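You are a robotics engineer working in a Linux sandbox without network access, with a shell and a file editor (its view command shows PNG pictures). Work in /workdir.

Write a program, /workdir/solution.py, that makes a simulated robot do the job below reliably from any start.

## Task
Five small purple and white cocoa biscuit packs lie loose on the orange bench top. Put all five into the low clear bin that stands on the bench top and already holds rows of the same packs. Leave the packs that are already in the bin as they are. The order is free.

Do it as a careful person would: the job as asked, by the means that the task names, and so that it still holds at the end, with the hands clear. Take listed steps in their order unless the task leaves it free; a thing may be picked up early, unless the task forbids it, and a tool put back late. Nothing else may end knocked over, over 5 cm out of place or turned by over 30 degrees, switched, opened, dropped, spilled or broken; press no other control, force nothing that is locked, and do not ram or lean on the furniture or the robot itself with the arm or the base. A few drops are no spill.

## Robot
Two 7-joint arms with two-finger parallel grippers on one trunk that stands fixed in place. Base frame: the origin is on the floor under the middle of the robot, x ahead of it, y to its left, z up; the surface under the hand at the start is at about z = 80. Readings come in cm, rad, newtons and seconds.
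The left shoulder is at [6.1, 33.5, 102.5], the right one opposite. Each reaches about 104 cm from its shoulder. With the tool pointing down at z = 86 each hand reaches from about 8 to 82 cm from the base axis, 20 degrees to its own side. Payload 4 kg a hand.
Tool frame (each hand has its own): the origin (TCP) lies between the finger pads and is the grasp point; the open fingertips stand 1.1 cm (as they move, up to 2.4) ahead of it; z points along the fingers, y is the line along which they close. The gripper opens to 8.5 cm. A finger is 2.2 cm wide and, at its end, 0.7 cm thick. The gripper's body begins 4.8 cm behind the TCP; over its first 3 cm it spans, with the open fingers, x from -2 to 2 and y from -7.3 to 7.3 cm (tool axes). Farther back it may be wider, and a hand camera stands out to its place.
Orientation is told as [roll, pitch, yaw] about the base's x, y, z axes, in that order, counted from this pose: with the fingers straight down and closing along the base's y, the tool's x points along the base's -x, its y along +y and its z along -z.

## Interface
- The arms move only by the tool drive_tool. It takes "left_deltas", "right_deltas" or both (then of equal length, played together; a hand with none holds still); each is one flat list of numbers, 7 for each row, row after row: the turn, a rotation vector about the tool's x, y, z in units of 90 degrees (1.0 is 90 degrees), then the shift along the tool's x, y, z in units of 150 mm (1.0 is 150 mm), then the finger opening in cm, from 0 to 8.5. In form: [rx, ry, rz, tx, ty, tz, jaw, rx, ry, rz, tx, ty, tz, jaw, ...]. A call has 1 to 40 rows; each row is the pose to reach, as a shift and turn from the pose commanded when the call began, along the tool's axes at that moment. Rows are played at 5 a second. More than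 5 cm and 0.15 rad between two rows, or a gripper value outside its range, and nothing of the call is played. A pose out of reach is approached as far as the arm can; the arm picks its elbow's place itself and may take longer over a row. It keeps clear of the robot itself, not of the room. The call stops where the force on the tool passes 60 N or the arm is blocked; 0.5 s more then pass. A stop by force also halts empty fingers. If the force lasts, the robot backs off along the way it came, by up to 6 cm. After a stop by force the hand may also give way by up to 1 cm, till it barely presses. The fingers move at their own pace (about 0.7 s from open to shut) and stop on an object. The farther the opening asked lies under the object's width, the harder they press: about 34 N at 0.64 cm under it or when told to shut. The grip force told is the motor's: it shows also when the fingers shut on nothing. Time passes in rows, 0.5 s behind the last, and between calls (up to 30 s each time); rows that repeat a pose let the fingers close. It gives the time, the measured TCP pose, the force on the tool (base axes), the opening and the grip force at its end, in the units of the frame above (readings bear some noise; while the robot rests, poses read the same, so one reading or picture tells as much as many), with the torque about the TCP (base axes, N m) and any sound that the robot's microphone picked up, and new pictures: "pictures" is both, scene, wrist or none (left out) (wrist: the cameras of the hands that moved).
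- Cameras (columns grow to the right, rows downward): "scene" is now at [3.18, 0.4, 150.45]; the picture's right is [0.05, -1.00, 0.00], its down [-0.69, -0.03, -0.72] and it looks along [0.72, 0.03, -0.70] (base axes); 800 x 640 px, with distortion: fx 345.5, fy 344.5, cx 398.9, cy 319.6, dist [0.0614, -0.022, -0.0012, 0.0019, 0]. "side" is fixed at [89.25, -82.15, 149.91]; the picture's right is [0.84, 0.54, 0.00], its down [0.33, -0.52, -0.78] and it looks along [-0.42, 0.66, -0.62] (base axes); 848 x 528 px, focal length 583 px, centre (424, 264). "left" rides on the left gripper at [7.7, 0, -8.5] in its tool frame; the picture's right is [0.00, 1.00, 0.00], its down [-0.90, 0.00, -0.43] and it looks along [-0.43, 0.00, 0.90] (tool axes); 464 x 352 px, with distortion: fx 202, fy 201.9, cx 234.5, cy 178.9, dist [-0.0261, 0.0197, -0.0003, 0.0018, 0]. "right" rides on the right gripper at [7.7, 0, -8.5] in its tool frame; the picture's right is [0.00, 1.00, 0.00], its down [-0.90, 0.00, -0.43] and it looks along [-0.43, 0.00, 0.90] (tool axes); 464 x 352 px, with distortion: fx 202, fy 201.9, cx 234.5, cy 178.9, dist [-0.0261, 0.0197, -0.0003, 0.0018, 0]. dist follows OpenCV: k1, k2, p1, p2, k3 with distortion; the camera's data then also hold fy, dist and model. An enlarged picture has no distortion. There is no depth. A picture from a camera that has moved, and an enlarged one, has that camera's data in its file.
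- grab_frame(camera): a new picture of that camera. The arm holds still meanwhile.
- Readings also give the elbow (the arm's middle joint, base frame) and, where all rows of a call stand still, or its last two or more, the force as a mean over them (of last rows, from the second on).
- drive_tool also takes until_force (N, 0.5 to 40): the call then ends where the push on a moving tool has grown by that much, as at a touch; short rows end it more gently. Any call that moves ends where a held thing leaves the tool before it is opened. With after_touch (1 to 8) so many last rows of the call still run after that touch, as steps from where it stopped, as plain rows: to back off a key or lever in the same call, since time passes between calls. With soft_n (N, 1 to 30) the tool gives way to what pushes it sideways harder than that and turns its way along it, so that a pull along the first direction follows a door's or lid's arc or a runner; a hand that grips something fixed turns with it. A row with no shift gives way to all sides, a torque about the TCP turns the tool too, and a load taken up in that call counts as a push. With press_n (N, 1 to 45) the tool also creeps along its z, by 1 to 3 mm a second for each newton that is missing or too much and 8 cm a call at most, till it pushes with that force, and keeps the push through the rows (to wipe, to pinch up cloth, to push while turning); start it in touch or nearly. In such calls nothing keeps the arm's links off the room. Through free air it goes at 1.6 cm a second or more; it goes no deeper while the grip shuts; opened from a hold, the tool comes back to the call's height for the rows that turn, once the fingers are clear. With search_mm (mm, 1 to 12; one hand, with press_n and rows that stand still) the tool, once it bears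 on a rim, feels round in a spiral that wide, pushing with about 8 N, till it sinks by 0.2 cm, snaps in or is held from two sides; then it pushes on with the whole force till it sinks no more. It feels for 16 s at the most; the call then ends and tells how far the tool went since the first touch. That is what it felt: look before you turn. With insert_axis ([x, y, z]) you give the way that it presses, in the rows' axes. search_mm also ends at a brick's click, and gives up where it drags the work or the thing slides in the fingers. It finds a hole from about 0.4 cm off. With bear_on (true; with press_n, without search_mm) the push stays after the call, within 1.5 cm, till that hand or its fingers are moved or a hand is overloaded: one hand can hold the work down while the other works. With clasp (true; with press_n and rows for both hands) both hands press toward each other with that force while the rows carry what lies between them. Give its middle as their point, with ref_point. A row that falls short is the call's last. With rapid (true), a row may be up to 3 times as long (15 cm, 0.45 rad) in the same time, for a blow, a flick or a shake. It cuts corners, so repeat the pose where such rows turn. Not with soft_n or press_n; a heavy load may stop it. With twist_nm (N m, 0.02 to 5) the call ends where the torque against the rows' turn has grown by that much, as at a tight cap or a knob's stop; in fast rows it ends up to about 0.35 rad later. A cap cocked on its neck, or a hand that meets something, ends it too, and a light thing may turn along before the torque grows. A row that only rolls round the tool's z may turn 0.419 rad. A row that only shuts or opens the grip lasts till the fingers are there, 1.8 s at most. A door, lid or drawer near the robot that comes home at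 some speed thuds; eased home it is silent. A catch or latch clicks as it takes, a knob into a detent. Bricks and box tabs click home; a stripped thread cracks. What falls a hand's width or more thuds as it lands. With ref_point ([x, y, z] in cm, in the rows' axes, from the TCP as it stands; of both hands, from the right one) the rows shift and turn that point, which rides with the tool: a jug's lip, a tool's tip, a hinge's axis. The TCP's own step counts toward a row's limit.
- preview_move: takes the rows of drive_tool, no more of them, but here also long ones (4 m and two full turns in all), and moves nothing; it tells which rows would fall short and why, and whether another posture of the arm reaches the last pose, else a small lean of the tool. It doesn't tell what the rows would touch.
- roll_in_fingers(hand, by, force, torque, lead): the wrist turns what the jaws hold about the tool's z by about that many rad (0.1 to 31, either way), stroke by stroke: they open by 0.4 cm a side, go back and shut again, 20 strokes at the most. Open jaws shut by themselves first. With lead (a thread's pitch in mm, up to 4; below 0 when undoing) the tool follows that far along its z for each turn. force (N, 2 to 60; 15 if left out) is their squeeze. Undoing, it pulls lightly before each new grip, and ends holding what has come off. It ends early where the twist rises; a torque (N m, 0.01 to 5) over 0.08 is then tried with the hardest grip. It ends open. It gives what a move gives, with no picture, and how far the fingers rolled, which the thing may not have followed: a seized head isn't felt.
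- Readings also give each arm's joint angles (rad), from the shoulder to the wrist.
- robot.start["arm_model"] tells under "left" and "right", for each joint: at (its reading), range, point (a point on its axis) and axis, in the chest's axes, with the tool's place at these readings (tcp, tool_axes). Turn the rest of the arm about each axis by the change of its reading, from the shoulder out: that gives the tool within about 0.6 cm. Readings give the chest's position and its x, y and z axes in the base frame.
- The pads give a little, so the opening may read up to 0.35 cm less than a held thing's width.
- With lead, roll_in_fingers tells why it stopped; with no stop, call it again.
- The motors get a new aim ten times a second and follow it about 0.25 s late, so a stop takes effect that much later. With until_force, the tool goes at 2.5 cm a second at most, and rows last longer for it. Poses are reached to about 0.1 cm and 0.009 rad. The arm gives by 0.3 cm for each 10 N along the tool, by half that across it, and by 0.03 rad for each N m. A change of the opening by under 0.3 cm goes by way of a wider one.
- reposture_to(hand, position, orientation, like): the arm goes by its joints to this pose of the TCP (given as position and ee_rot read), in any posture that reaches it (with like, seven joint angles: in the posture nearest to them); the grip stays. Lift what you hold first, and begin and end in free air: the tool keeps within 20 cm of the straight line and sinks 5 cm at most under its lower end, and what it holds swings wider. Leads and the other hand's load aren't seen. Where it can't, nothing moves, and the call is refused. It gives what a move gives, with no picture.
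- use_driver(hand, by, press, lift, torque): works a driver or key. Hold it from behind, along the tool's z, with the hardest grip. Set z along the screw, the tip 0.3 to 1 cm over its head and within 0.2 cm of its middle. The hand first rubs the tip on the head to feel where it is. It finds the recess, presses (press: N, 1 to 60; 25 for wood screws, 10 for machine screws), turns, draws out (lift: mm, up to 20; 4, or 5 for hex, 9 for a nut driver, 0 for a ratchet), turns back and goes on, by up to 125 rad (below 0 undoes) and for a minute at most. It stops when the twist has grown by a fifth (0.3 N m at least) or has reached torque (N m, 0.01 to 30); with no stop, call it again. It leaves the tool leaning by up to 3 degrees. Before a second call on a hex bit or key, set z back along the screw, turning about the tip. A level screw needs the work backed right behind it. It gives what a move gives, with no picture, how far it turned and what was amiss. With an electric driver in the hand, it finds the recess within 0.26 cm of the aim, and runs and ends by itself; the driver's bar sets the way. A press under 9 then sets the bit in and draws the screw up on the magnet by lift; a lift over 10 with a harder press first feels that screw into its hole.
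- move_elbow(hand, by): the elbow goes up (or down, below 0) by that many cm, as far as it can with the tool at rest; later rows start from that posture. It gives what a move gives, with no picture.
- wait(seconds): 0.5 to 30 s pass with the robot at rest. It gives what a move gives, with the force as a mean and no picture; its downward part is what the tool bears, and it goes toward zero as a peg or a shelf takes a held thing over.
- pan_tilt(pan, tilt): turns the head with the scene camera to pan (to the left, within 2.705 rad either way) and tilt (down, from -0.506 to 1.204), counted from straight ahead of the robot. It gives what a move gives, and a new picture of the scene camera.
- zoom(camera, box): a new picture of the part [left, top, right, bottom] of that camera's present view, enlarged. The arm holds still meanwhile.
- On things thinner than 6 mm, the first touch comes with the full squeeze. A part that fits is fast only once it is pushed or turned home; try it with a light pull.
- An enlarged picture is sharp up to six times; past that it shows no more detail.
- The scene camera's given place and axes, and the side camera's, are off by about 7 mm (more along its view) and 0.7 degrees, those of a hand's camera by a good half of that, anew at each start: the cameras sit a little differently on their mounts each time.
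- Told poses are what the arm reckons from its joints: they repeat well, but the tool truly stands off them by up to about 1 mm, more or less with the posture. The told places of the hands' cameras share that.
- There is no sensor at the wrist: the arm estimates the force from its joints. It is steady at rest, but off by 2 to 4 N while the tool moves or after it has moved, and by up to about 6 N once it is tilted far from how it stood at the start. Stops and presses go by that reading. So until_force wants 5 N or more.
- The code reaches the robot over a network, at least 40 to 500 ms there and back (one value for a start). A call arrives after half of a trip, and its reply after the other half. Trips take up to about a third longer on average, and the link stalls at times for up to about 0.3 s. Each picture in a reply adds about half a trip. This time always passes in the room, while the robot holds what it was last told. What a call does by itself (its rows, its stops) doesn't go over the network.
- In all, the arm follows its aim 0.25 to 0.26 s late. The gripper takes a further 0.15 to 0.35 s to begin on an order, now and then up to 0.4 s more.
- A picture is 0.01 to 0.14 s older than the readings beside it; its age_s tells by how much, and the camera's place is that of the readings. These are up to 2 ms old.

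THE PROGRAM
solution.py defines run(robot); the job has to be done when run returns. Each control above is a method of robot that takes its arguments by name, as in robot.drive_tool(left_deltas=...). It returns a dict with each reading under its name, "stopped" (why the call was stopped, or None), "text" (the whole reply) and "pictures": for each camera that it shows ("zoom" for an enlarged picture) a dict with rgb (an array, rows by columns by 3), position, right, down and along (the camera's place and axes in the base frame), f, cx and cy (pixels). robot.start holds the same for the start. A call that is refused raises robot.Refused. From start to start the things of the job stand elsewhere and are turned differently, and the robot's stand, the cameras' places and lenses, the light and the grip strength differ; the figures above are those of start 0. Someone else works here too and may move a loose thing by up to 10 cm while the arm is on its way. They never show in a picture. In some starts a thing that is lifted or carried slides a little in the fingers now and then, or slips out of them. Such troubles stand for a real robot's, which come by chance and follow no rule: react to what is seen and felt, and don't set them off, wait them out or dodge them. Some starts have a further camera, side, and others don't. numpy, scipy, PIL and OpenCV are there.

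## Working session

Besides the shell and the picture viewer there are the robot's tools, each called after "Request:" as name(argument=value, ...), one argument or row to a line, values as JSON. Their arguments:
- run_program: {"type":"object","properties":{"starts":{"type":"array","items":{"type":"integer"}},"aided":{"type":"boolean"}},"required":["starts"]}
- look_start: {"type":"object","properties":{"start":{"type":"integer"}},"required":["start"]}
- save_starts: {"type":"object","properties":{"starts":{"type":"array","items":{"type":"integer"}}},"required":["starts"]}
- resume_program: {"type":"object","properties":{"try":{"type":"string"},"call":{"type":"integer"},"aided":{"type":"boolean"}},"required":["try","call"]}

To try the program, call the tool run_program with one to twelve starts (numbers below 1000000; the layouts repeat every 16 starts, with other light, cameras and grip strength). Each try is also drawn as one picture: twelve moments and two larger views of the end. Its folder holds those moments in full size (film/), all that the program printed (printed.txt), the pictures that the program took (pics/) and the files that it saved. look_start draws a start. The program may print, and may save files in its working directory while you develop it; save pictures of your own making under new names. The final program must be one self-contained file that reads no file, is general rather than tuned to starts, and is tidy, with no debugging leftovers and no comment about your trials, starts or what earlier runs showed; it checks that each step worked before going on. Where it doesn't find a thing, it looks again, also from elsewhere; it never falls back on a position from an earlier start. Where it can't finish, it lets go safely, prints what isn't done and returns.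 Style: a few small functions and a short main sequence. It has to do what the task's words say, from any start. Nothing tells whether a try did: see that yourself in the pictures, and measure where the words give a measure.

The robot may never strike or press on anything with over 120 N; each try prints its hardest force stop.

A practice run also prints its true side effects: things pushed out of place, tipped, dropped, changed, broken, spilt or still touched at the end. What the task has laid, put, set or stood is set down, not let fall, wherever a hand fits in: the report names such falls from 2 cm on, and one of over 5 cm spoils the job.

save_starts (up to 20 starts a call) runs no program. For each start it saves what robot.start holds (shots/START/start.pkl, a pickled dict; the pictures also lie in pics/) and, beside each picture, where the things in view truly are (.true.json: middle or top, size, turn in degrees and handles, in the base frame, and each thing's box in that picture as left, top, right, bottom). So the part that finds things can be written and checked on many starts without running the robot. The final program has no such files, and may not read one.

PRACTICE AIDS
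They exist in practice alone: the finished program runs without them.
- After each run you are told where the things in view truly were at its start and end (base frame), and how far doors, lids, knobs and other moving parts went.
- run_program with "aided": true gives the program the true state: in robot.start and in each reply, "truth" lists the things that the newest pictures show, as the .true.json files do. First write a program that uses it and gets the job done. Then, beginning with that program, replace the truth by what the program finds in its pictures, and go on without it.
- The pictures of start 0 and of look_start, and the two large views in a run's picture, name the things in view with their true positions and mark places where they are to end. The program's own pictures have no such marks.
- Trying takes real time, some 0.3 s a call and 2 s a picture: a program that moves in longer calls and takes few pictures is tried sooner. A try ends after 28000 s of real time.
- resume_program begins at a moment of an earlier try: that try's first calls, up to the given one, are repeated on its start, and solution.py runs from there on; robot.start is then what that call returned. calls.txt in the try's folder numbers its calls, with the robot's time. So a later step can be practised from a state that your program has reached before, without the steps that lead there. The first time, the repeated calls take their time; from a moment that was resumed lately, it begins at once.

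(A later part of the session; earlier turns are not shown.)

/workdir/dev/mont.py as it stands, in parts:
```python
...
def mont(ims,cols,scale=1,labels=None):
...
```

View /workdir/v/a.png

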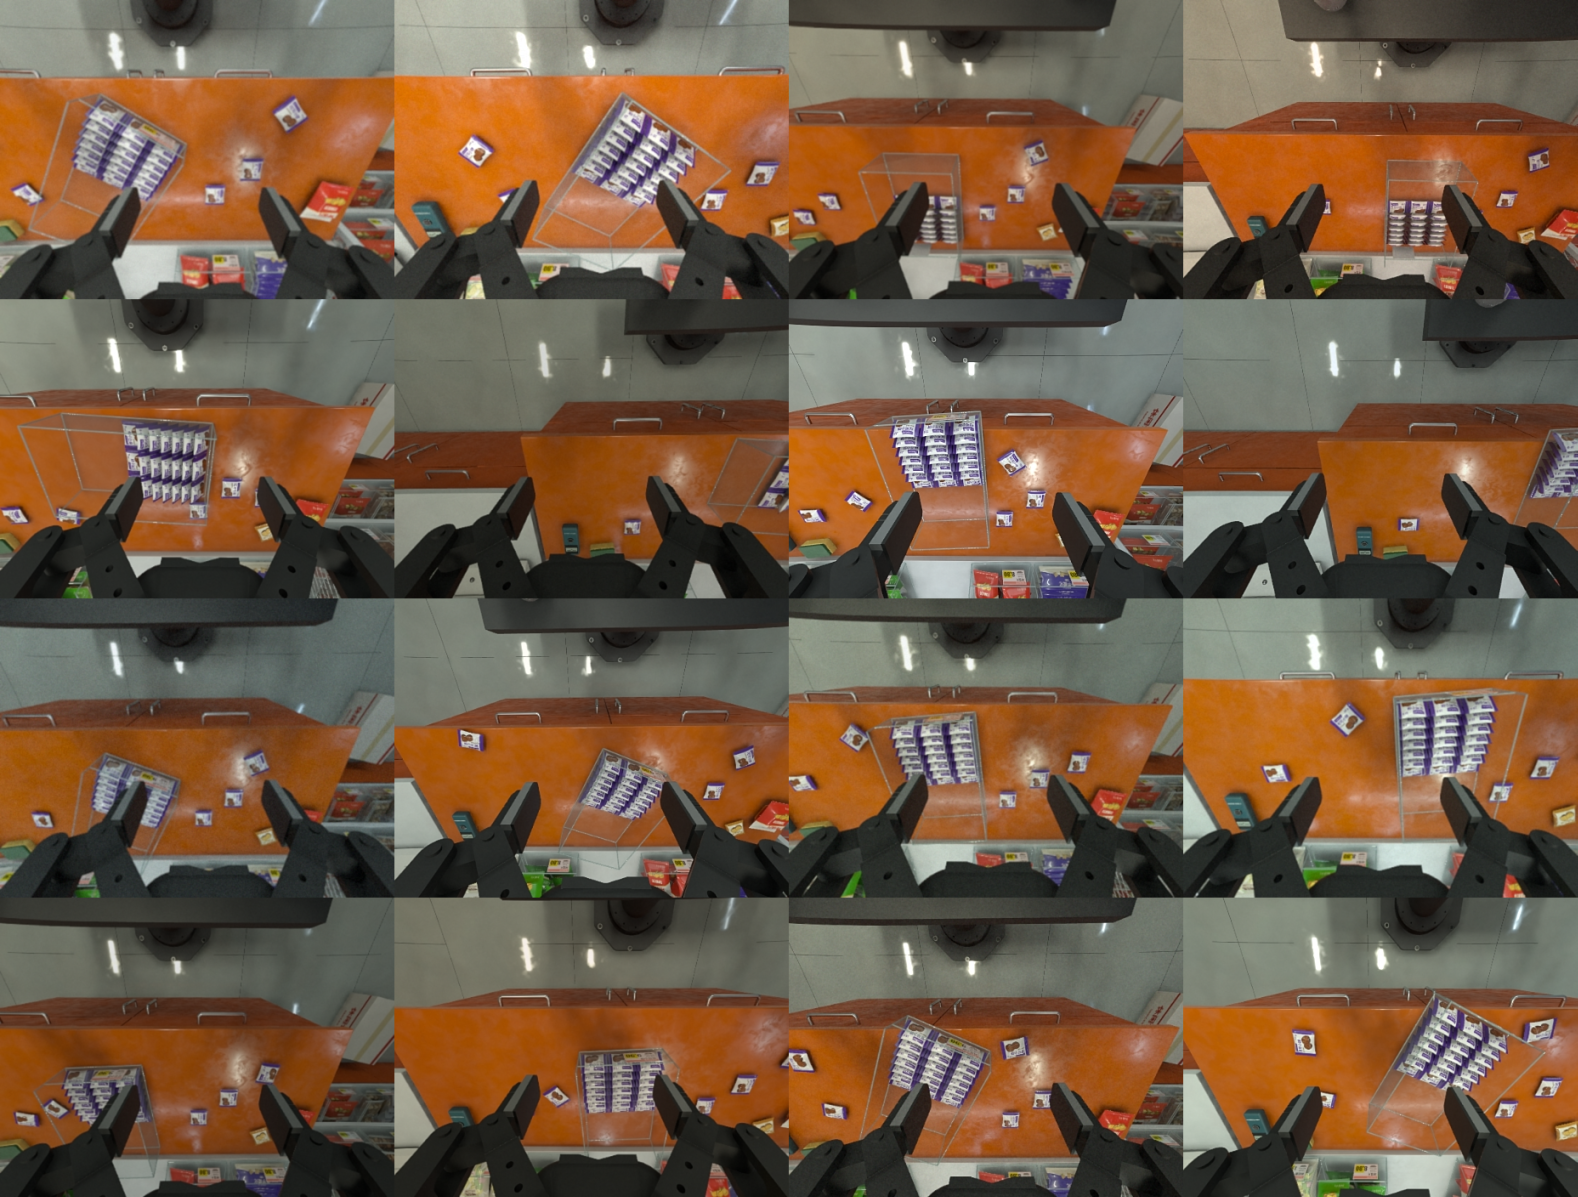

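Request:
save_starts(
  starts=[16,17,18,19,20,21,22,23,24,25,26,27,28,29,30,31,34,35,41,50],
)

```text
shots/16: start.pkl, pics/000_scene.true.json, pics/000_right.true.json, pics/000_left.true.json, pics/000_side.true.json
shots/17: start.pkl, pics/000_scene.true.json, pics/000_right.true.json, pics/000_left.true.json, pics/000_side.true.json
shots/18: start.pkl, pics/000_scene.true.json, pics/000_right.true.json, pics/000_left.true.json, pics/000_side.true.json
shots/19: start.pkl, pics/000_scene.true.json, pics/000_right.true.json, pics/000_left.true.json, pics/000_side.true.json
shots/20: start.pkl, pics/000_scene.true.json, pics/000_right.true.json, pics/000_left.true.json, pics/000_side.true.json
shots/21: start.pkl, pics/000_scene.true.json, pics/000_right.true.json, pics/000_left.true.json, pics/000_side.true.json
shots/22: start.pkl, pics/000_scene.true.json, pics/000_right.true.json, pics/000_left.true.json, pics/000_side.true.json
shots/23: start.pkl, pics/000_scene.true.json, pics/000_right.true.json, pics/000_left.true.json, pics/000_side.true.json
shots/24: start.pkl, pics/000_scene.true.json, pics/000_right.true.json, pics/000_left.true.json, pics/000_side.true.json
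shots/25: start.pkl, pics/000_scene.true.json, pics/000_right.true.json, pics/000_left.true.json, pics/000_side.true.json
shots/26: start.pkl, pics/000_scene.true.json, pics/000_right.true.json, pics/000_left.true.json, pics/000_side.true.json
shots/27: start.pkl, pics/000_scene.true.json, pics/000_right.true.json, pics/000_left.true.json, pics/000_side.true.json
shots/28: start.pkl, pics/000_scene.true.json, pics/000_right.true.json, pics/000_left.true.json, pics/000_side.true.json
shots/29: start.pkl, pics/000_scene.true.json, pics/000_right.true.json, pics/000_left.true.json, pics/000_side.true.json
shots/30: start.pkl, pics/000_scene.true.json, pics/000_right.true.json, pics/000_left.true.json, pics/000_side.true.json
shots/31: start.pkl, pics/000_scene.true.json, pics/000_right.true.json, pics/000_left.true.json, pics/000_side.true.json
shots/34: start.pkl, pics/000_scene.true.json, pics/000_right.true.json, pics/000_left.true.json, pics/000_side.true.json
shots/35: start.pkl, pics/000_scene.true.json, pics/000_right.true.json, pics/000_left.true.json, pics/000_side.true.json
shots/41: start.pkl, pics/000_scene.true.json, pics/000_right.true.json, pics/000_left.true.json, pics/000_side.true.json
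shots/50: start.pkl, pics/000_scene.true.json, pics/000_right.true.json, pics/000_left.true.json, pics/000_side.true.json
```

```bash
cd /workdir; cat > dev/see.py <<'E'
import itertools
import cv2
import numpy as np
from scipy import ndimage
from scipy.spatial.transform import Rotation

BENCH = 80.0
PACK = np.array([3.8, 2.9])
BIN = np.array([19.35, 12.0])
RIM, FRONT_RIM = 11.5, 8.5
STOCK_MIDDLE = -8.0
OPEN = 8.5

def grid(*axes):
    return np.stack(np.meshgrid(*axes, indexing="ij"), -1).reshape(-1, len(axes)).astype(float)

def line(*corners, step=1.0):
    corners = np.array(corners, float)
    return np.vstack([np.linspace(a, b, int(np.linalg.norm(b - a) / step) + 2) for a, b in zip(corners, corners[1:])])

def placed(poses, points):
    x, y, turn = np.moveaxis(np.asarray(poses, float)[..., None, :3], -1, 0)
    c, s = np.cos(np.radians(turn)), np.sin(np.radians(turn))
    u, v, height = np.asarray(points, float).T
    return np.stack([x + c * u - s * v, y + s * u + c * v, BENCH + height + 0 * x], -1)

def maximise(score, start, steps, reach=2):
    span = np.arange(-reach, reach + 1)
    trials = start + grid(*[span * s for s in steps])
    values = score(trials)
    return trials[values.argmax()], values.max()

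def project(view, points):
    rays = (points - view["position"]) @ np.array([view["right"], view["down"], view["along"]]).T
    x, y = (np.clip(rays[..., i] / np.maximum(rays[..., 2], 1e-3), -2, 2) for i in (0, 1))
    k1, k2, p1, p2, k3 = view.get("dist", np.zeros(5))
    r = np.minimum(x * x + y * y, 3.0)
    gain = 1 + r * (k1 + r * (k2 + r * k3)) + 2 * (p1 * y + p2 * x)
    return np.stack([view["cx"] + view["f"] * (x * gain + p2 * r),
                     view["cy"] + view.get("fy", view["f"]) * (y * gain + p1 * r)], -1)

def sample(view, image, points, outside=0.0):
    pixels = project(view, points)
    return ndimage.map_coordinates(image, [pixels[..., 1], pixels[..., 0]], order=1, cval=outside)

def blur(image, sigma):
    return cv2.GaussianBlur(image.astype(np.float32), (0, 0), sigma)

def colours(view):
    r, g, b = cv2.split(blur(view["rgb"], 0.6))
    pale = np.clip(b / (r + 5), 0, 0.8) / 0.8
    purple = np.clip((np.minimum(b - g, r + b - 2 * g) / (r + g + b + 30) - 0.03) / 0.08, 0, 1)
    return pale, purple

def fingertip(jaw):
    return np.interp(jaw, [0, 3.8, 5.8, 7.2, 8.5], [2.4, 2.3, 2.0, 1.6, 1.1])

def mount_error(view, tcp, axes):
    y, z = OPEN / 2, fingertip(OPEN)
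    outline = line((1.1, y + 0.75, z - 3.5), (1.1, y + 0.75, z), (1.1, y, z), (-1.1, y, z), (-1.1, y, z - 3.5), step=0.2)
    outlines = tcp + np.array([outline, outline * [1, -1, 1]]) @ axes.T
    along = np.gradient(project(view, outlines), axis=1)
    outward = along[..., ::-1] * [[[-1, 1]], [[1, -1]]] / np.linalg.norm(along, axis=-1, keepdims=True)
    bright = np.clip(view["rgb"].max(-1), 60, 150)
    shift = np.zeros(3)
    camera = np.array([view["right"], view["down"], view["along"]])
    for step, reach, sigma in ((0.12, 8, 1.5), (0.03, 4, 0.7)):
        image = blur(bright, sigma)
        slopes = np.gradient(image)
        def contrast(shifts):
            points = outlines - (shifts @ camera)[:, None, None]
            return sum(sample(view, slopes[1 - i], points) * outward[..., i] for i in (0, 1)).mean((1, 2))
        shift, val = maximise(contrast, shift, (step, step, 2 * step), reach)
    return shift @ camera @ axes, val, outlines
E
cat > dev/t_mount.py <<'E'
import sys,pickle,glob,os; sys.path.insert(0,'dev')
from see import *; from mont import mont
DOWN=np.diag([-1.,1,-1]); ims=[]; E=[]
for n in sorted(map(int,os.listdir('shots'))):
    s=pickle.load(open(f'shots/{n}/start.pkl','rb'))
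    for h in ('left','right'):
        v=s['pictures'][h]; R=Rotation.from_euler('xyz',s[h+'_ee_rot']).as_matrix()@DOWN
        e,val,o=mount_error(v,np.array(s[h+'_position']),R); E.append([*e,val])
        v=dict(v,position=v['position']+R@e); im=cv2.resize(v['rgb'][...,::-1],None,fx=2,fy=2)
        for u,w in project(v,o).reshape(-1,2): cv2.circle(im,(int(round(2*u+.5)),int(round(2*w+.5))),1,(0,255,0),-1)
        ims.append(np.hstack([im[400:630,200:360],im[400:630,590:750]]))
E=np.array(E); print(E.mean(0),E.std(0),E.min(0),E.max(0))
o=np.argsort(E[:,3]); cv2.imwrite('v/a.png',mont([ims[i] for i in list(o[:14])+[6,7]],4))
E
time python3 dev/t_mount.py; python3 -c "
import pickle,os
for n in sorted(map(int,os.listdir('shots'))):
    s=pickle.load(open(f'shots/{n}/start.pkl','rb')); print(n,len(s['pictures']),s['left_position'],s['right_position'],end=' | ')
"
```

```text
[-0.08730624  0.0165955   0.03691938 15.97554449] [0.2685247  0.26739693 0.49079491 1.55648338] [-0.67070133 -0.54000216 -1.28245356 10.88023234] [ 0.684402    0.71965028  1.166145   18.09790764]
0 4 [43.37, 15.23, 114.16] [43.79, -14.2, 110.59] | 1 4 [34.37, 15.21, 120.22] [32.18, -19.55, 120.56] | 2 4 [41.12, 20.56, 113.87] [33.07, -55.21, 115.95] | 3 4 [34.75, 14.17, 118.09] [31.09, -57.38, 115.64] | 4 4 [34.94, 14.14, 116.6] [33.82, -16.49, 121.05] | 5 4 [35.42, 12.67, 119.06] [42.57, -17.43, 115.42] | 6 4 [34.63, 14.73, 117.33] [40.38, -22.1, 115.84] | 7 4 [35.39, 12.76, 115.87] [40.74, -21.26, 115.52] | 8 4 [37.07, 27.21, 118.11] [45.26, -59.8, 110.67] | 9 4 [42.31, 17.92, 115.16] [33.35, -17.41, 121.63] | 10 4 [40.9, 21.15, 117.14] [34.53, -14.86, 120.33] | 11 4 [44.01, 13.54, 113.5] [41.48, -19.89, 114.33] | 12 4 [42.07, 18.45, 114.66] [34.81, -14.36, 116.46] | 13 4 [33.49, 16.99, 118.7] [34.8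, -14.26, 116.04] | 14 4 [35.74, 11.86, 117.13] [43.69, -14.3, 113.78] | 15 4 [34.81, 14.23, 117.16] [42.31, -18.01, 115.28] | 16 4 [42.32, 18.02, 115.13] [31.19, -57.25, 117.24] | 17 4 [36.17, 10.19, 115.22] [29.56, -58.89, 118.8] | 18 4 [31.82, 20.1, 122.57] [43.86, -13.97, 113.73] | 19 4 [41.11, 20.61, 116.24] [30.61, -57.3, 110.65] | 20 4 [43.69, 14.38, 110.6] [38.43, -25.24, 119.76] | 21 4 [41.01, 20.89, 115.15] [36.04, -10.8, 116.44] | 22 4 [43.1, 16.14, 110.62] [30.31, -58.1, 118.07] | 23 4 [42.17, 18.21, 110.59] [35.07, -13.56, 116.7] | 24 4 [40.16, 22.55, 115.35] [36.87, -7.46, 116.25] | 25 4 [44.65, 10.77, 110.56] [32.54, -18.87, 121.92] | 26 4 [42.88, 16.66, 110.63] [43.76, -14.08, 110.64] | 27 4 [43.91, 13.64, 110.65] [41.51, -19.87, 113.3] | 28 4 [39.07, 24.24, 115.72] [43.69, -14.33, 110.56] | 29 4 [34.65, 14.63, 117.51] [34.79, -14.33, 119.61] | 30 4 [35.79, 11.69, 118.58] [43.46, -15.0, 112.74] | 31 4 [40.82, 21.15, 115.7] [33.96, -16.21, 119.63] | 34 4 [34.27, 15.54, 118.52] [33.06, -55.27, 118.97] | 35 4 [40.89, 21.07, 112.92] [42.86, -16.53, 114.73] | 41 4 [35.23, 13.18, 120.52] [42.48, -17.6, 110.61] | 50 4 [31.97, 19.96, 122.18] [33.03, -55.2, 118.08] | 
real	0m12.209s
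user	0m10.036s
sys	0m2.222s
```

View /workdir/v/a.png

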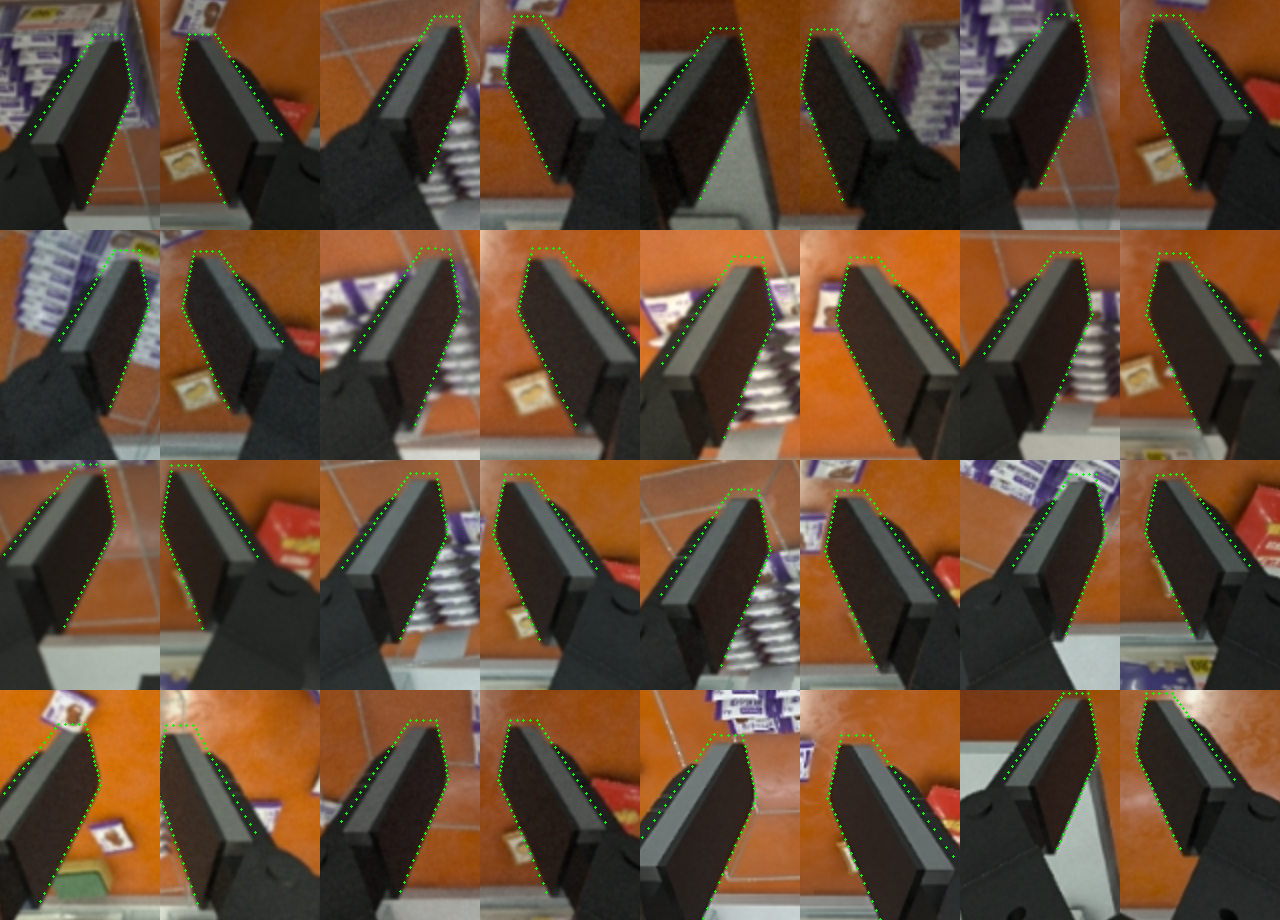

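```bash
cd /workdir; python3 - <<'E'
s=open('dev/see.py').read()
s=s.replace("line((1.1, y + 0.75, z - 3.5), (1.1, y + 0.75, z), (1.1, y, z), (-1.1, y, z), (-1.1, y, z - 3.5), step=0.2)","line((0.95, y + 0.6, z - 0.05), (0.95, y, z - 0.05), (-1.1, y, z), (-1.1, y, z - 3.5), step=0.1)")
s+='''

def patch(us, vs, height):
    """Points mirrored into all four quadrants."""
    return grid(np.r_[us, np.negative(us)], np.r_[vs, np.negative(vs)], [height])

PACK_END = grid([3.15, 3.55], np.linspace(-2.5, 2.5, 7), [1.1])
PACK_FACE = patch([0.5, 1.5, 2.4], [0.5, 1.5, 2.4], 1.6)
PACK_SURROUND = np.vstack([patch([4.25], [0.5, 1.5, 2.5], 1.1), patch([0.5, 1.5, 2.5, 3.4], [3.3], 1.1)])

def find_packs(view, least=0.45):
    pale, purple = colours(view)
    def likeness(poses):
        def mean(image, points):
            return sample(view, image, placed(poses, points)).mean(-1)
        ends = np.sqrt(mean(purple, PACK_END) * mean(purple, PACK_END * [-1, 1, 1]))
        return np.cbrt(ends * mean(pale * (1 - purple), PACK_FACE) * mean((1 - 0.7 * pale) * (1 - purple), PACK_SURROUND) ** 2)
    xs, ys = np.arange(25, 105, 0.3), np.arange(-85, 85, 0.3)
    top = sample(view, purple, grid(xs, ys, [BENCH + 1.1])).reshape(len(xs), len(ys))
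    top = blur(top, 10)
    found = []
    for i, j in np.argwhere((top == ndimage.maximum_filter(top, 7)) & (top > 0.02)):
        pose = np.array([xs[i], ys[j], 0])
        pose, _ = maximise(likeness, pose, (0.5, 0.5, 12), 7)
        pose, _ = maximise(likeness, pose, (0.2, 0.2, 4), 3)
        pose, value = maximise(likeness, pose, (0.07, 0.07, 1), 3)
        found.append((pose, value))
    return found
'''
open('dev/see.py','w').write(s)
E
cat > dev/t_pack.py <<'E'
import sys,pickle,glob,os,json,time; sys.path.insert(0,'dev')
from see import *; from mont import mont
DOWN=np.diag([-1.,1,-1])
def truth(n):
    seen={}
    for f in glob.glob(f'shots/{n}/pics/*.true.json'):
        for t in json.load(open(f))['things']: seen[(t['name'],tuple(t['centre']))]=t
    b=[t for t in seen.values() if t['name']=='biscuit bin'][0]
    return np.array([*b['centre'][:2],b['yaw']+90]),np.array([[*t['centre'][:2],t['yaw']+90] for t in seen.values() if t['name'].startswith('cocoa') and t['centre'][2]<81.2])
if __name__=='__main__':
  ims=[]
  for n in (2,4,10,22,28,9):
    s=pickle.load(open(f'shots/{n}/start.pkl','rb'))
    v=s['pictures']['left']; pa,pu=colours(v); ims+=[v['rgb'][...,::-1],np.uint8(pa*255),np.uint8(pu*255)]
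  cv2.imwrite('v/a.png',mont([i[80:300] for i in ims],3))
E
python3 dev/t_mount.py; python3 dev/t_pack.py
```

```text
[-5.59426242e-02  1.57607290e-02  3.98729405e-02  2.62254498e+01] [0.26838021 0.26776915 0.48899184 2.73161297] [-0.64359456 -0.53999965 -1.28245356 16.46134369] [ 0.71016     0.71956249  1.179057   29.89910387]
```

View /workdir/v/a.png

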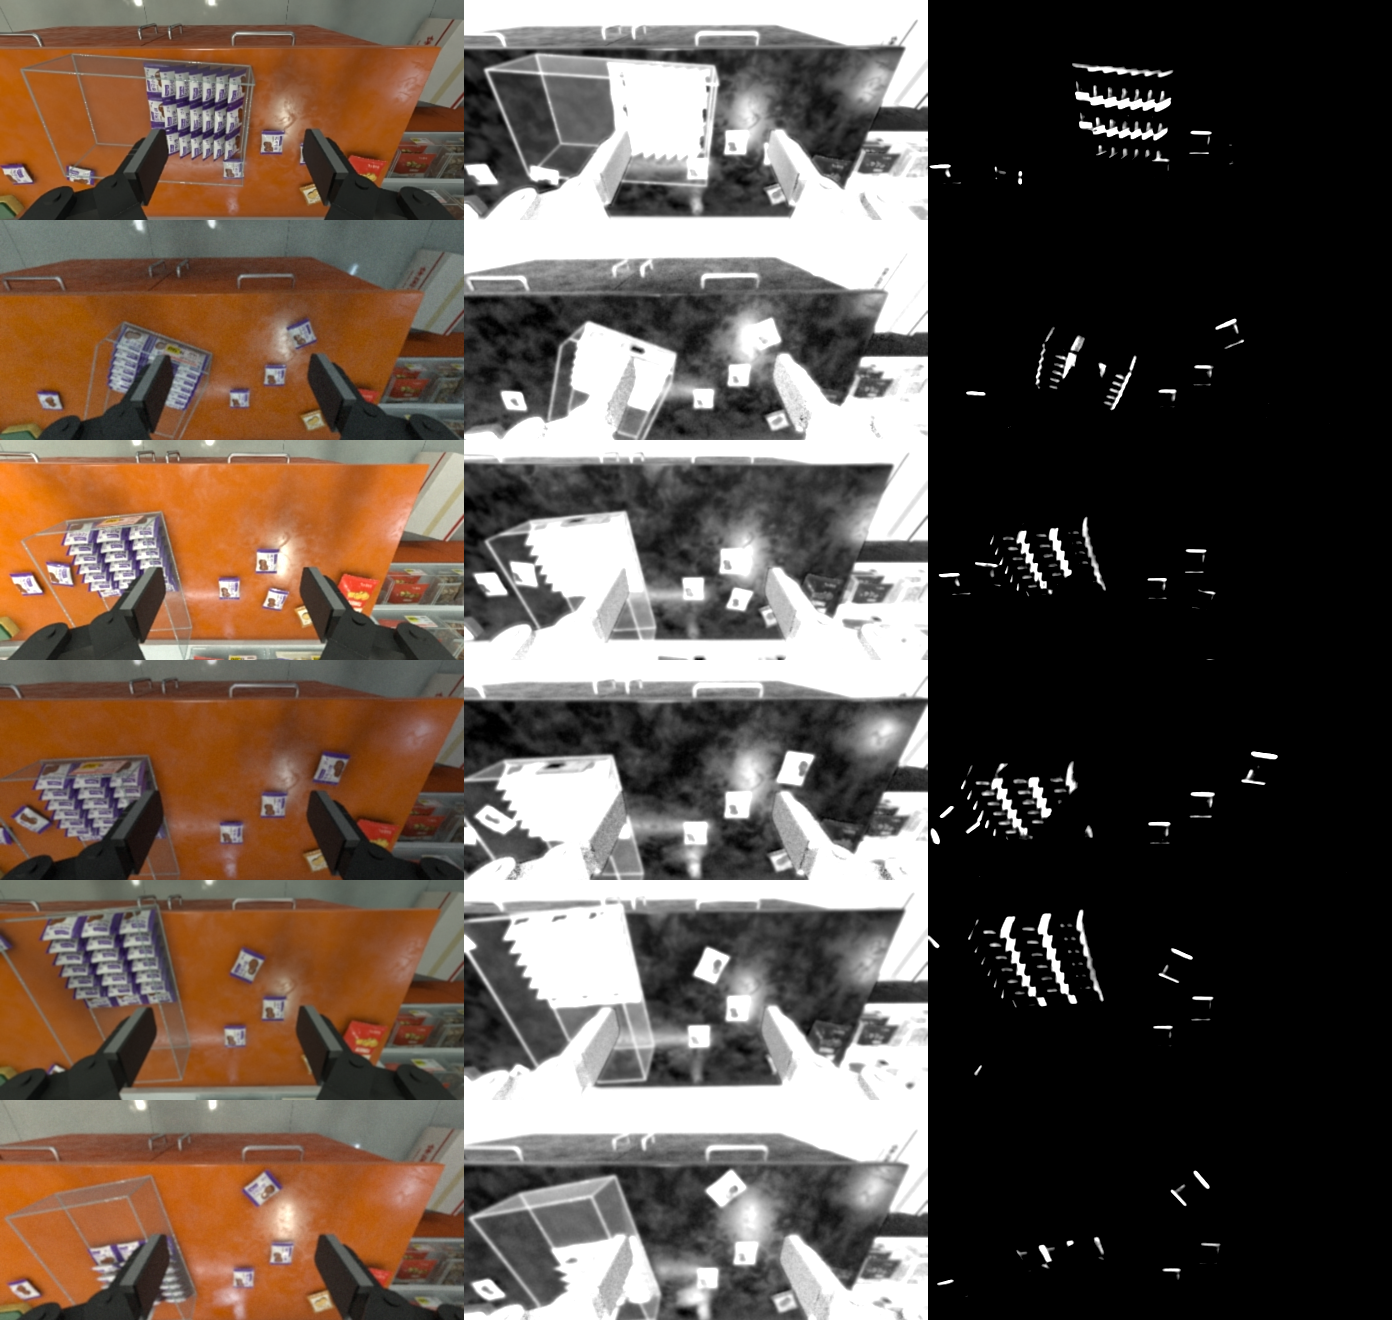

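```bash
cd /workdir; python3 - <<'E'
s=open('dev/see.py').read()
s=s[:s.index('def patch(')]
s=s.replace("purple = np.clip((np.minimum(b - g, r + b - 2 * g) / (r + g + b + 30) - 0.03) / 0.08, 0, 1)","purple = np.clip((r + 3 * b - 4 * g) / (r + g + b + 30) * 3, -0.3, 1) * pale ** 2")
s+='''
def find_packs(view, middle, reach, least=0.3):
    cell = reach / 120
    span = np.arange(-120, 121) * cell
    spots = grid(middle[0] + span, middle[1] + span, [BENCH + 1.1]).reshape(len(span), len(span), 3)
    pale, purple = (sample(view, image, spots) for image in colours(view))
    x, y = np.meshgrid(*[span[abs(span) < 6]] * 2, indexing="ij")

    def mean(image, mask):
        return cv2.filter2D(image, -1, mask / mask.sum())

    def likeness(turn):
        c, s = np.cos(np.radians(turn)), np.sin(np.radians(turn))
        u, v = c * x + s * y, c * y - s * x
        out = np.maximum(abs(u) - PACK[0], abs(v) - PACK[1])
        face = mean(purple, (out < 0) & (abs(u) < 2.6))
        ends = [np.maximum(mean(purple, (out < 0) & (side * u > 2.9)) - face, 0.01) for side in (1, -1)]
        outline = mean(pale, (out < 0) & (out > -1)) - mean(pale, (out > 0) & (out < 0.8))
        return np.maximum(outline, 0) * (ends[0] * ends[1]) ** 0.2

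    turns = np.arange(0, 180, 3)
    scores = np.array([likeness(turn) for turn in turns])
    best = scores.max(0)
    peaks = np.argwhere((best == ndimage.maximum_filter(best, int(7 / cell))) & (best > least))
    return [np.array([*spots[i, j, :2], turns[scores[:, i, j].argmax()], best[i, j]]) for i, j in peaks]

def bin_edges():
    corners = [BIN * signs for signs in ((-1, 1), (1, 1), (1, -1), (-1, -1))]
    return np.vstack([line(*[(*c, RIM) for c in corners]), line(*[(*c, 0.2) for c in corners + corners[:1]]),
                      *[line((*c, 0.2), (*c, RIM)) for c in corners]])

def fit_bin(view, guess=None):
    pale, purple = colours(view)
    edges = bin_edges()
    stock = grid(np.arange(-17, 0, 2), np.arange(-10, 11, 2.5), [4])
    seams = grid(np.arange(-17, 0), [-3.9, 3.9], [4])
    if guess is None:
        spots = grid(np.arange(30, 95, 0.5), np.arange(-60, 60, 0.5), [BENCH + 4]).reshape(130, -1, 3)
        p, q = sample(view, pale, spots), np.maximum(sample(view, purple, spots), 0)
        block = (ndimage.uniform_filter(p, 40) - ndimage.uniform_filter(p, 72)) * ndimage.uniform_filter(q, 40) * ndimage.uniform_filter(p * (1 - q), 40)
        middle = spots.reshape(-1, 3)[block.argmax()]
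        poses = grid(middle[0] + np.arange(-5, 6), middle[1] + np.arange(-5, 6), np.arange(0, 360, 3))
        poses[:, :2] = placed(poses, [(-STOCK_MIDDLE, 0, 0)])[:, 0, :2]
    else:
        poses = guess + grid(*[np.arange(-3, 3.1, 0.5)] * 2, np.arange(-3, 4, 1.5))
    px = view["f"] / np.linalg.norm(view["position"] - [*poses[:, :2].mean(0), BENCH + RIM])
    ridges = np.minimum(ndimage.white_tophat(pale, int(0.7 * px) + 4), 0.3) / 0.3

    def scorer(sigma):
        lines = blur(ridges, sigma * px) - blur(ridges, 2.5 * px)
        return lambda poses: sample(view, lines, placed(poses, edges)).mean(-1)
    values = scorer(0.4)(poses)
    if guess is None:
        values += 0.2 * sample(view, pale, placed(poses, stock)).mean(-1) + 0.1 * sample(view, purple, placed(poses, seams)).mean(-1)
    pose = poses[values.argmax()]
    pose, _ = maximise(scorer(0.25), pose, (0.25, 0.25, 0.7), 4)
    pose, value = maximise(scorer(0.12), pose, (0.08, 0.08, 0.2), 3)
    return pose, value
'''
open('dev/see.py','w').write(s)
E
cat > dev/t_all.py <<'E'
import sys,pickle,glob,os,json,time; sys.path.insert(0,'dev')
from see import *; from t_pack import truth,DOWN
def inbin(b,p):
    d=p[:2]-b[:2]; c,s=np.cos(np.radians(b[2])),np.sin(np.radians(b[2])); return abs(c*d[0]+s*d[1])<21 and abs(c*d[1]-s*d[0])<14
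TP={'scene':[],'hand':[]};FP=[]
for n in sorted(map(int,os.listdir('shots'))):
    s=pickle.load(open(f'shots/{n}/start.pkl','rb')); b,P=truth(n); o=f'{n}'
    for h in ('scene','left','right'):
        v=s['pictures'][h]
        if h!='scene':
            R=Rotation.from_euler('xyz',s[h+'_ee_rot']).as_matrix()@DOWN
            e,val,_=mount_error(v,np.array(s[h+'_position']),R); v=dict(v,position=v['position']+R@e)
            q,val=fit_bin(v,g)
            F=find_packs(v,np.array(s[h+'_position'])+[12,0,0],30,.15)
        else:
            q,val=fit_bin(v); g=q
            F=find_packs(v,[65,35],40,.15)+find_packs(v,[65,-40],40,.15)
        d=q-b; d[2]=(d[2]+180)%360-180; o+=f' | {h} {d.round(1)} {val:.2f}'
        for f in F:
            k=np.linalg.norm(P[:,:2]-f[:2],axis=1).argmin(); d=f[:3]-P[k]; d[2]=(d[2]+90)%180-90
            if np.linalg.norm(d[:2])<3.5: TP['scene' if h=='scene' else 'hand'].append([*d,f[3]])
            elif not inbin(b,f): FP.append((round(f[3],2),n,h,f[:2].round()))
    print(o)
for k,v in TP.items():
    v=np.array(v); print(k,len(v),np.percentile(v[:,3],[0,5,25,50,100]).round(2)); v=v[v[:,3]>.35]; print(v.mean(0).round(2),v.std(0).round(2),abs(v).max(0).round(2))
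print(sorted(FP,key=lambda x:-x[0])[:15])
E
time python3 dev/t_all.py
```

```text
0 | scene [-0.3  0.9  1.1] 0.21 | left [-0.1 -0.   0.1] 0.21 | right [ 0.1 -0.2  0.3] 0.26
1 | scene [1.2 1.1 0.3] 0.36 | left [-0.4  0.  -0.1] 0.16 | right [-0.1  0.   0.1] 0.21
2 | scene [ 0.  -0.3  0.3] 0.30 | left [-0.2  0.5  0.6] 0.29 | right [-1.6 -0.2  1.2] 0.15
3 | scene [-0.1  0.1 -0.5] 0.30 | left [-0.3  0.  -1.5] 0.27 | right [-0.6 -0.5 -1.2] 0.10
4 | scene [ 0.2 -1.   0.3] 0.17 | left [0.5 0.  0.1] 0.19 | right [-0.5  0.4  0.1] 0.16
5 | scene [1.  0.4 0.3] 0.24 | left [-0.2 -0.2 -1.4] 0.16 | right [ 0.5 -0.2  0.5] 0.22
6 | scene [-1.2 -0.1 -0.9] 0.15 | left [ 0.1 -0.7 -0.6] 0.13 | right [ 0.  -0.1 -0.4] 0.15
7 | scene [ 0.3 -0.7  0.2] 0.26 | left [0.4 0.1 0.4] 0.31 | right [-0.  -0.3  0. ] 0.30
8 | scene [-0.3 -1.1 -1. ] 0.28 | left [ 0.2  0.4 -0.3] 0.16 | right [0.4 0.6 1.2] 0.08
9 | scene [-1.1  1.6 -0.1] 0.18 | left [ 0.   0.3 -0.1] 0.18 | right [-0.4  0.1 -0.9] 0.19
10 | scene [-0.6  0.5 -0.5] 0.20 | left [ 0.3 -0.3 -1.3] 0.17 | right [ 0.3  0.2 -0.1] 0.19
11 | scene [ 0.7 -0.5 -0.8] 0.22 | left [ 0.1 -0.4 -0.1] 0.28 | right [ 0.1 -0.1 -0.6] 0.22
12 | scene [0.  0.7 0.8] 0.30 | left [ 0.1 -0.2  0.7] 0.22 | right [-0.1 -0.3  0.4] 0.16
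13 | scene [-7.6 -1.9  0.4] 0.10 | left [-4.8 -1.5 -0.8] 0.12 | right [-6.5 -1.5 -0.9] 0.14
14 | scene [-1.   1.5 -0.3] 0.21 | left [-0.5  0.3 -0.5] 0.22 | right [-0.3 -0.  -0.5] 0.31
15 | scene [-0.4  0.7 -0.2] 0.11 | left [ 1.1 -0.1 -0.4] 0.12 | right [ 0.  -0.5  0.5] 0.10
16 | scene [-0.2  0.   0.2] 0.26 | left [ 0.3 -0.1  0.4] 0.28 | right [ 2.8 -2.2 -1.8] 0.04
17 | scene [-0.8 -0.6 -0.4] 0.33 | left [ 0.2  0.1 -0.1] 0.18 | right [0.3 0.4 0.1] 0.11
18 | scene [ 0.2 -0.1 -0.2] 0.28 | left [-0.6  0.1  0.5] 0.23 | right [ 0.1 -0.1 -0.8] 0.27
19 | scene [-0.4  0.3  0.5] 0.22 | left [0.1 0.2 0.3] 0.21 | right [-0.1  0.2  0.8] 0.11
20 | scene [ 0.8 -0.7 -0.7] 0.24 | left [ 0.2  0.5 -0.5] 0.14 | right [ 0.1 -0.2  0.3] 0.18
21 | scene [-0.8 -0.3 -0.4] 0.18 | left [ 0.2  0.4 -1.9] 0.15 | right [ 0.3 -0.2 -0.4] 0.22
22 | scene [-0.7 -0.8 -0.7] 0.21 | left [ 0.3  0.5 -1.7] 0.09 | right [ 0.3 -0.7 -1.5] 0.07
23 | scene [ 0.9 -0.3  0.1] 0.22 | left [ 0.2 -0.2 -0.4] 0.33 | right [-0.3 -0.4 -0.4] 0.19
24 | scene [-0.4 -0.1 -0.3] 0.19 | left [-0.1  0.  -0.3] 0.16 | right [ 0.  -0.2  0.4] 0.25
25 | scene [0.5 0.1 0.3] 0.25 | left [-0.  -0.1 -0.1] 0.24 | right [-0.  -0.5 -1. ] 0.17
26 | scene [ 1.1  0.3 -0.5] 0.19 | left [-0.1  0.   0. ] 0.15 | right [0.1 0.3 0.3] 0.28
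27 | scene [ 1.3  0.8 -0.8] 0.24 | left [ 0.1 -0.5 -0.4] 0.27 | right [0.3 0.1 0. ] 0.20
28 | scene [ 2.  -0.6  0.6] 0.25 | left [ 0.4 -0.3  0.8] 0.21 | right [-0.5 -0.1  1.4] 0.23
29 | scene [0.5 0.8 0.5] 0.18 | left [-0.1 -0.  -0.3] 0.17 | right [-0.1 -0.3 -0.8] 0.17
30 | scene [ 0.5  1.  -0.5] 0.16 | left [-0.3  0.6 -0.9] 0.20 | right [-0.4 -0.1  0. ] 0.29
31 | scene [ 0.4 -0.2  0.2] 0.25 | left [ 0.2 -0.3 -1.1] 0.13 | right [-0.2 -0.4  0.7] 0.10
34 | scene [-0.8 -0.9 -0.4] 0.28 | left [-0.2 -0.4  0.4] 0.24 | right [-0.3 -0.4  0.1] 0.17
35 | scene [0.2 0.  0.2] 0.35 | left [-0.8  0.1 -0.6] 0.19 | right [-0.6 -1.2  3.5] 0.15
41 | scene [-0.9 -0.5 -1.1] 0.27 | left [-0.3 -0.4 -0.8] 0.23 | right [-0.1  0.  -0.4] 0.22
50 | scene [ 1.  -0.4 -0.2] 0.33 | left [-0.1  0.5  0.5] 0.24 | right [-0.6 -0.4  0.1] 0.18
scene 165 [0.15 0.2  0.33 0.4  0.64]
[-0.08  0.02 -0.37  0.45] [0.83 0.82 1.1  0.07] [2.13 2.23 4.   0.64]
hand 127 [0.15 0.17 0.28 0.33 0.64]
[-0.11 -0.14  0.11  0.47] [0.29 0.24 1.85 0.08] [ 0.71  0.68 12.    0.64]
[(np.float64(0.2), 16, 'right', array([ 73., -64.])), (np.float64(0.18), 8, 'scene', array([ 71., -60.])), (np.float64(0.17), 7, 'scene', array([ 62., -80.])), (np.float64(0.17), 26, 'scene', array([ 73., -64.])), (np.float64(0.17), 27, 'scene', array([ 74., -63.])), (np.float64(0.16), 2, 'scene', array([ 79., -65.])), (np.float64(0.16), 5, 'scene', array([ 75., -64.])), (np.float64(0.16), 8, 'right', array([ 74., -59.])), (np.float64(0.16), 10, 'scene', array([ 73., -64.])), (np.float64(0.16), 11, 'scene', array([ 73., -65.])), (np.float64(0.16), 12, 'scene', array([ 73., -58.])), (np.float64(0.16), 13, 'scene', array([ 79., -60.])), (np.float64(0.16), 15, 'scene', array([ 82., -58.])), (np.float64(0.16), 16, 'scene', array([ 73., -64.])), (np.float64(0.16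), 17, 'scene', array([ 77., -70.]))]
real	5m44.559s
user	5m16.578s
sys	0m24.900s
```

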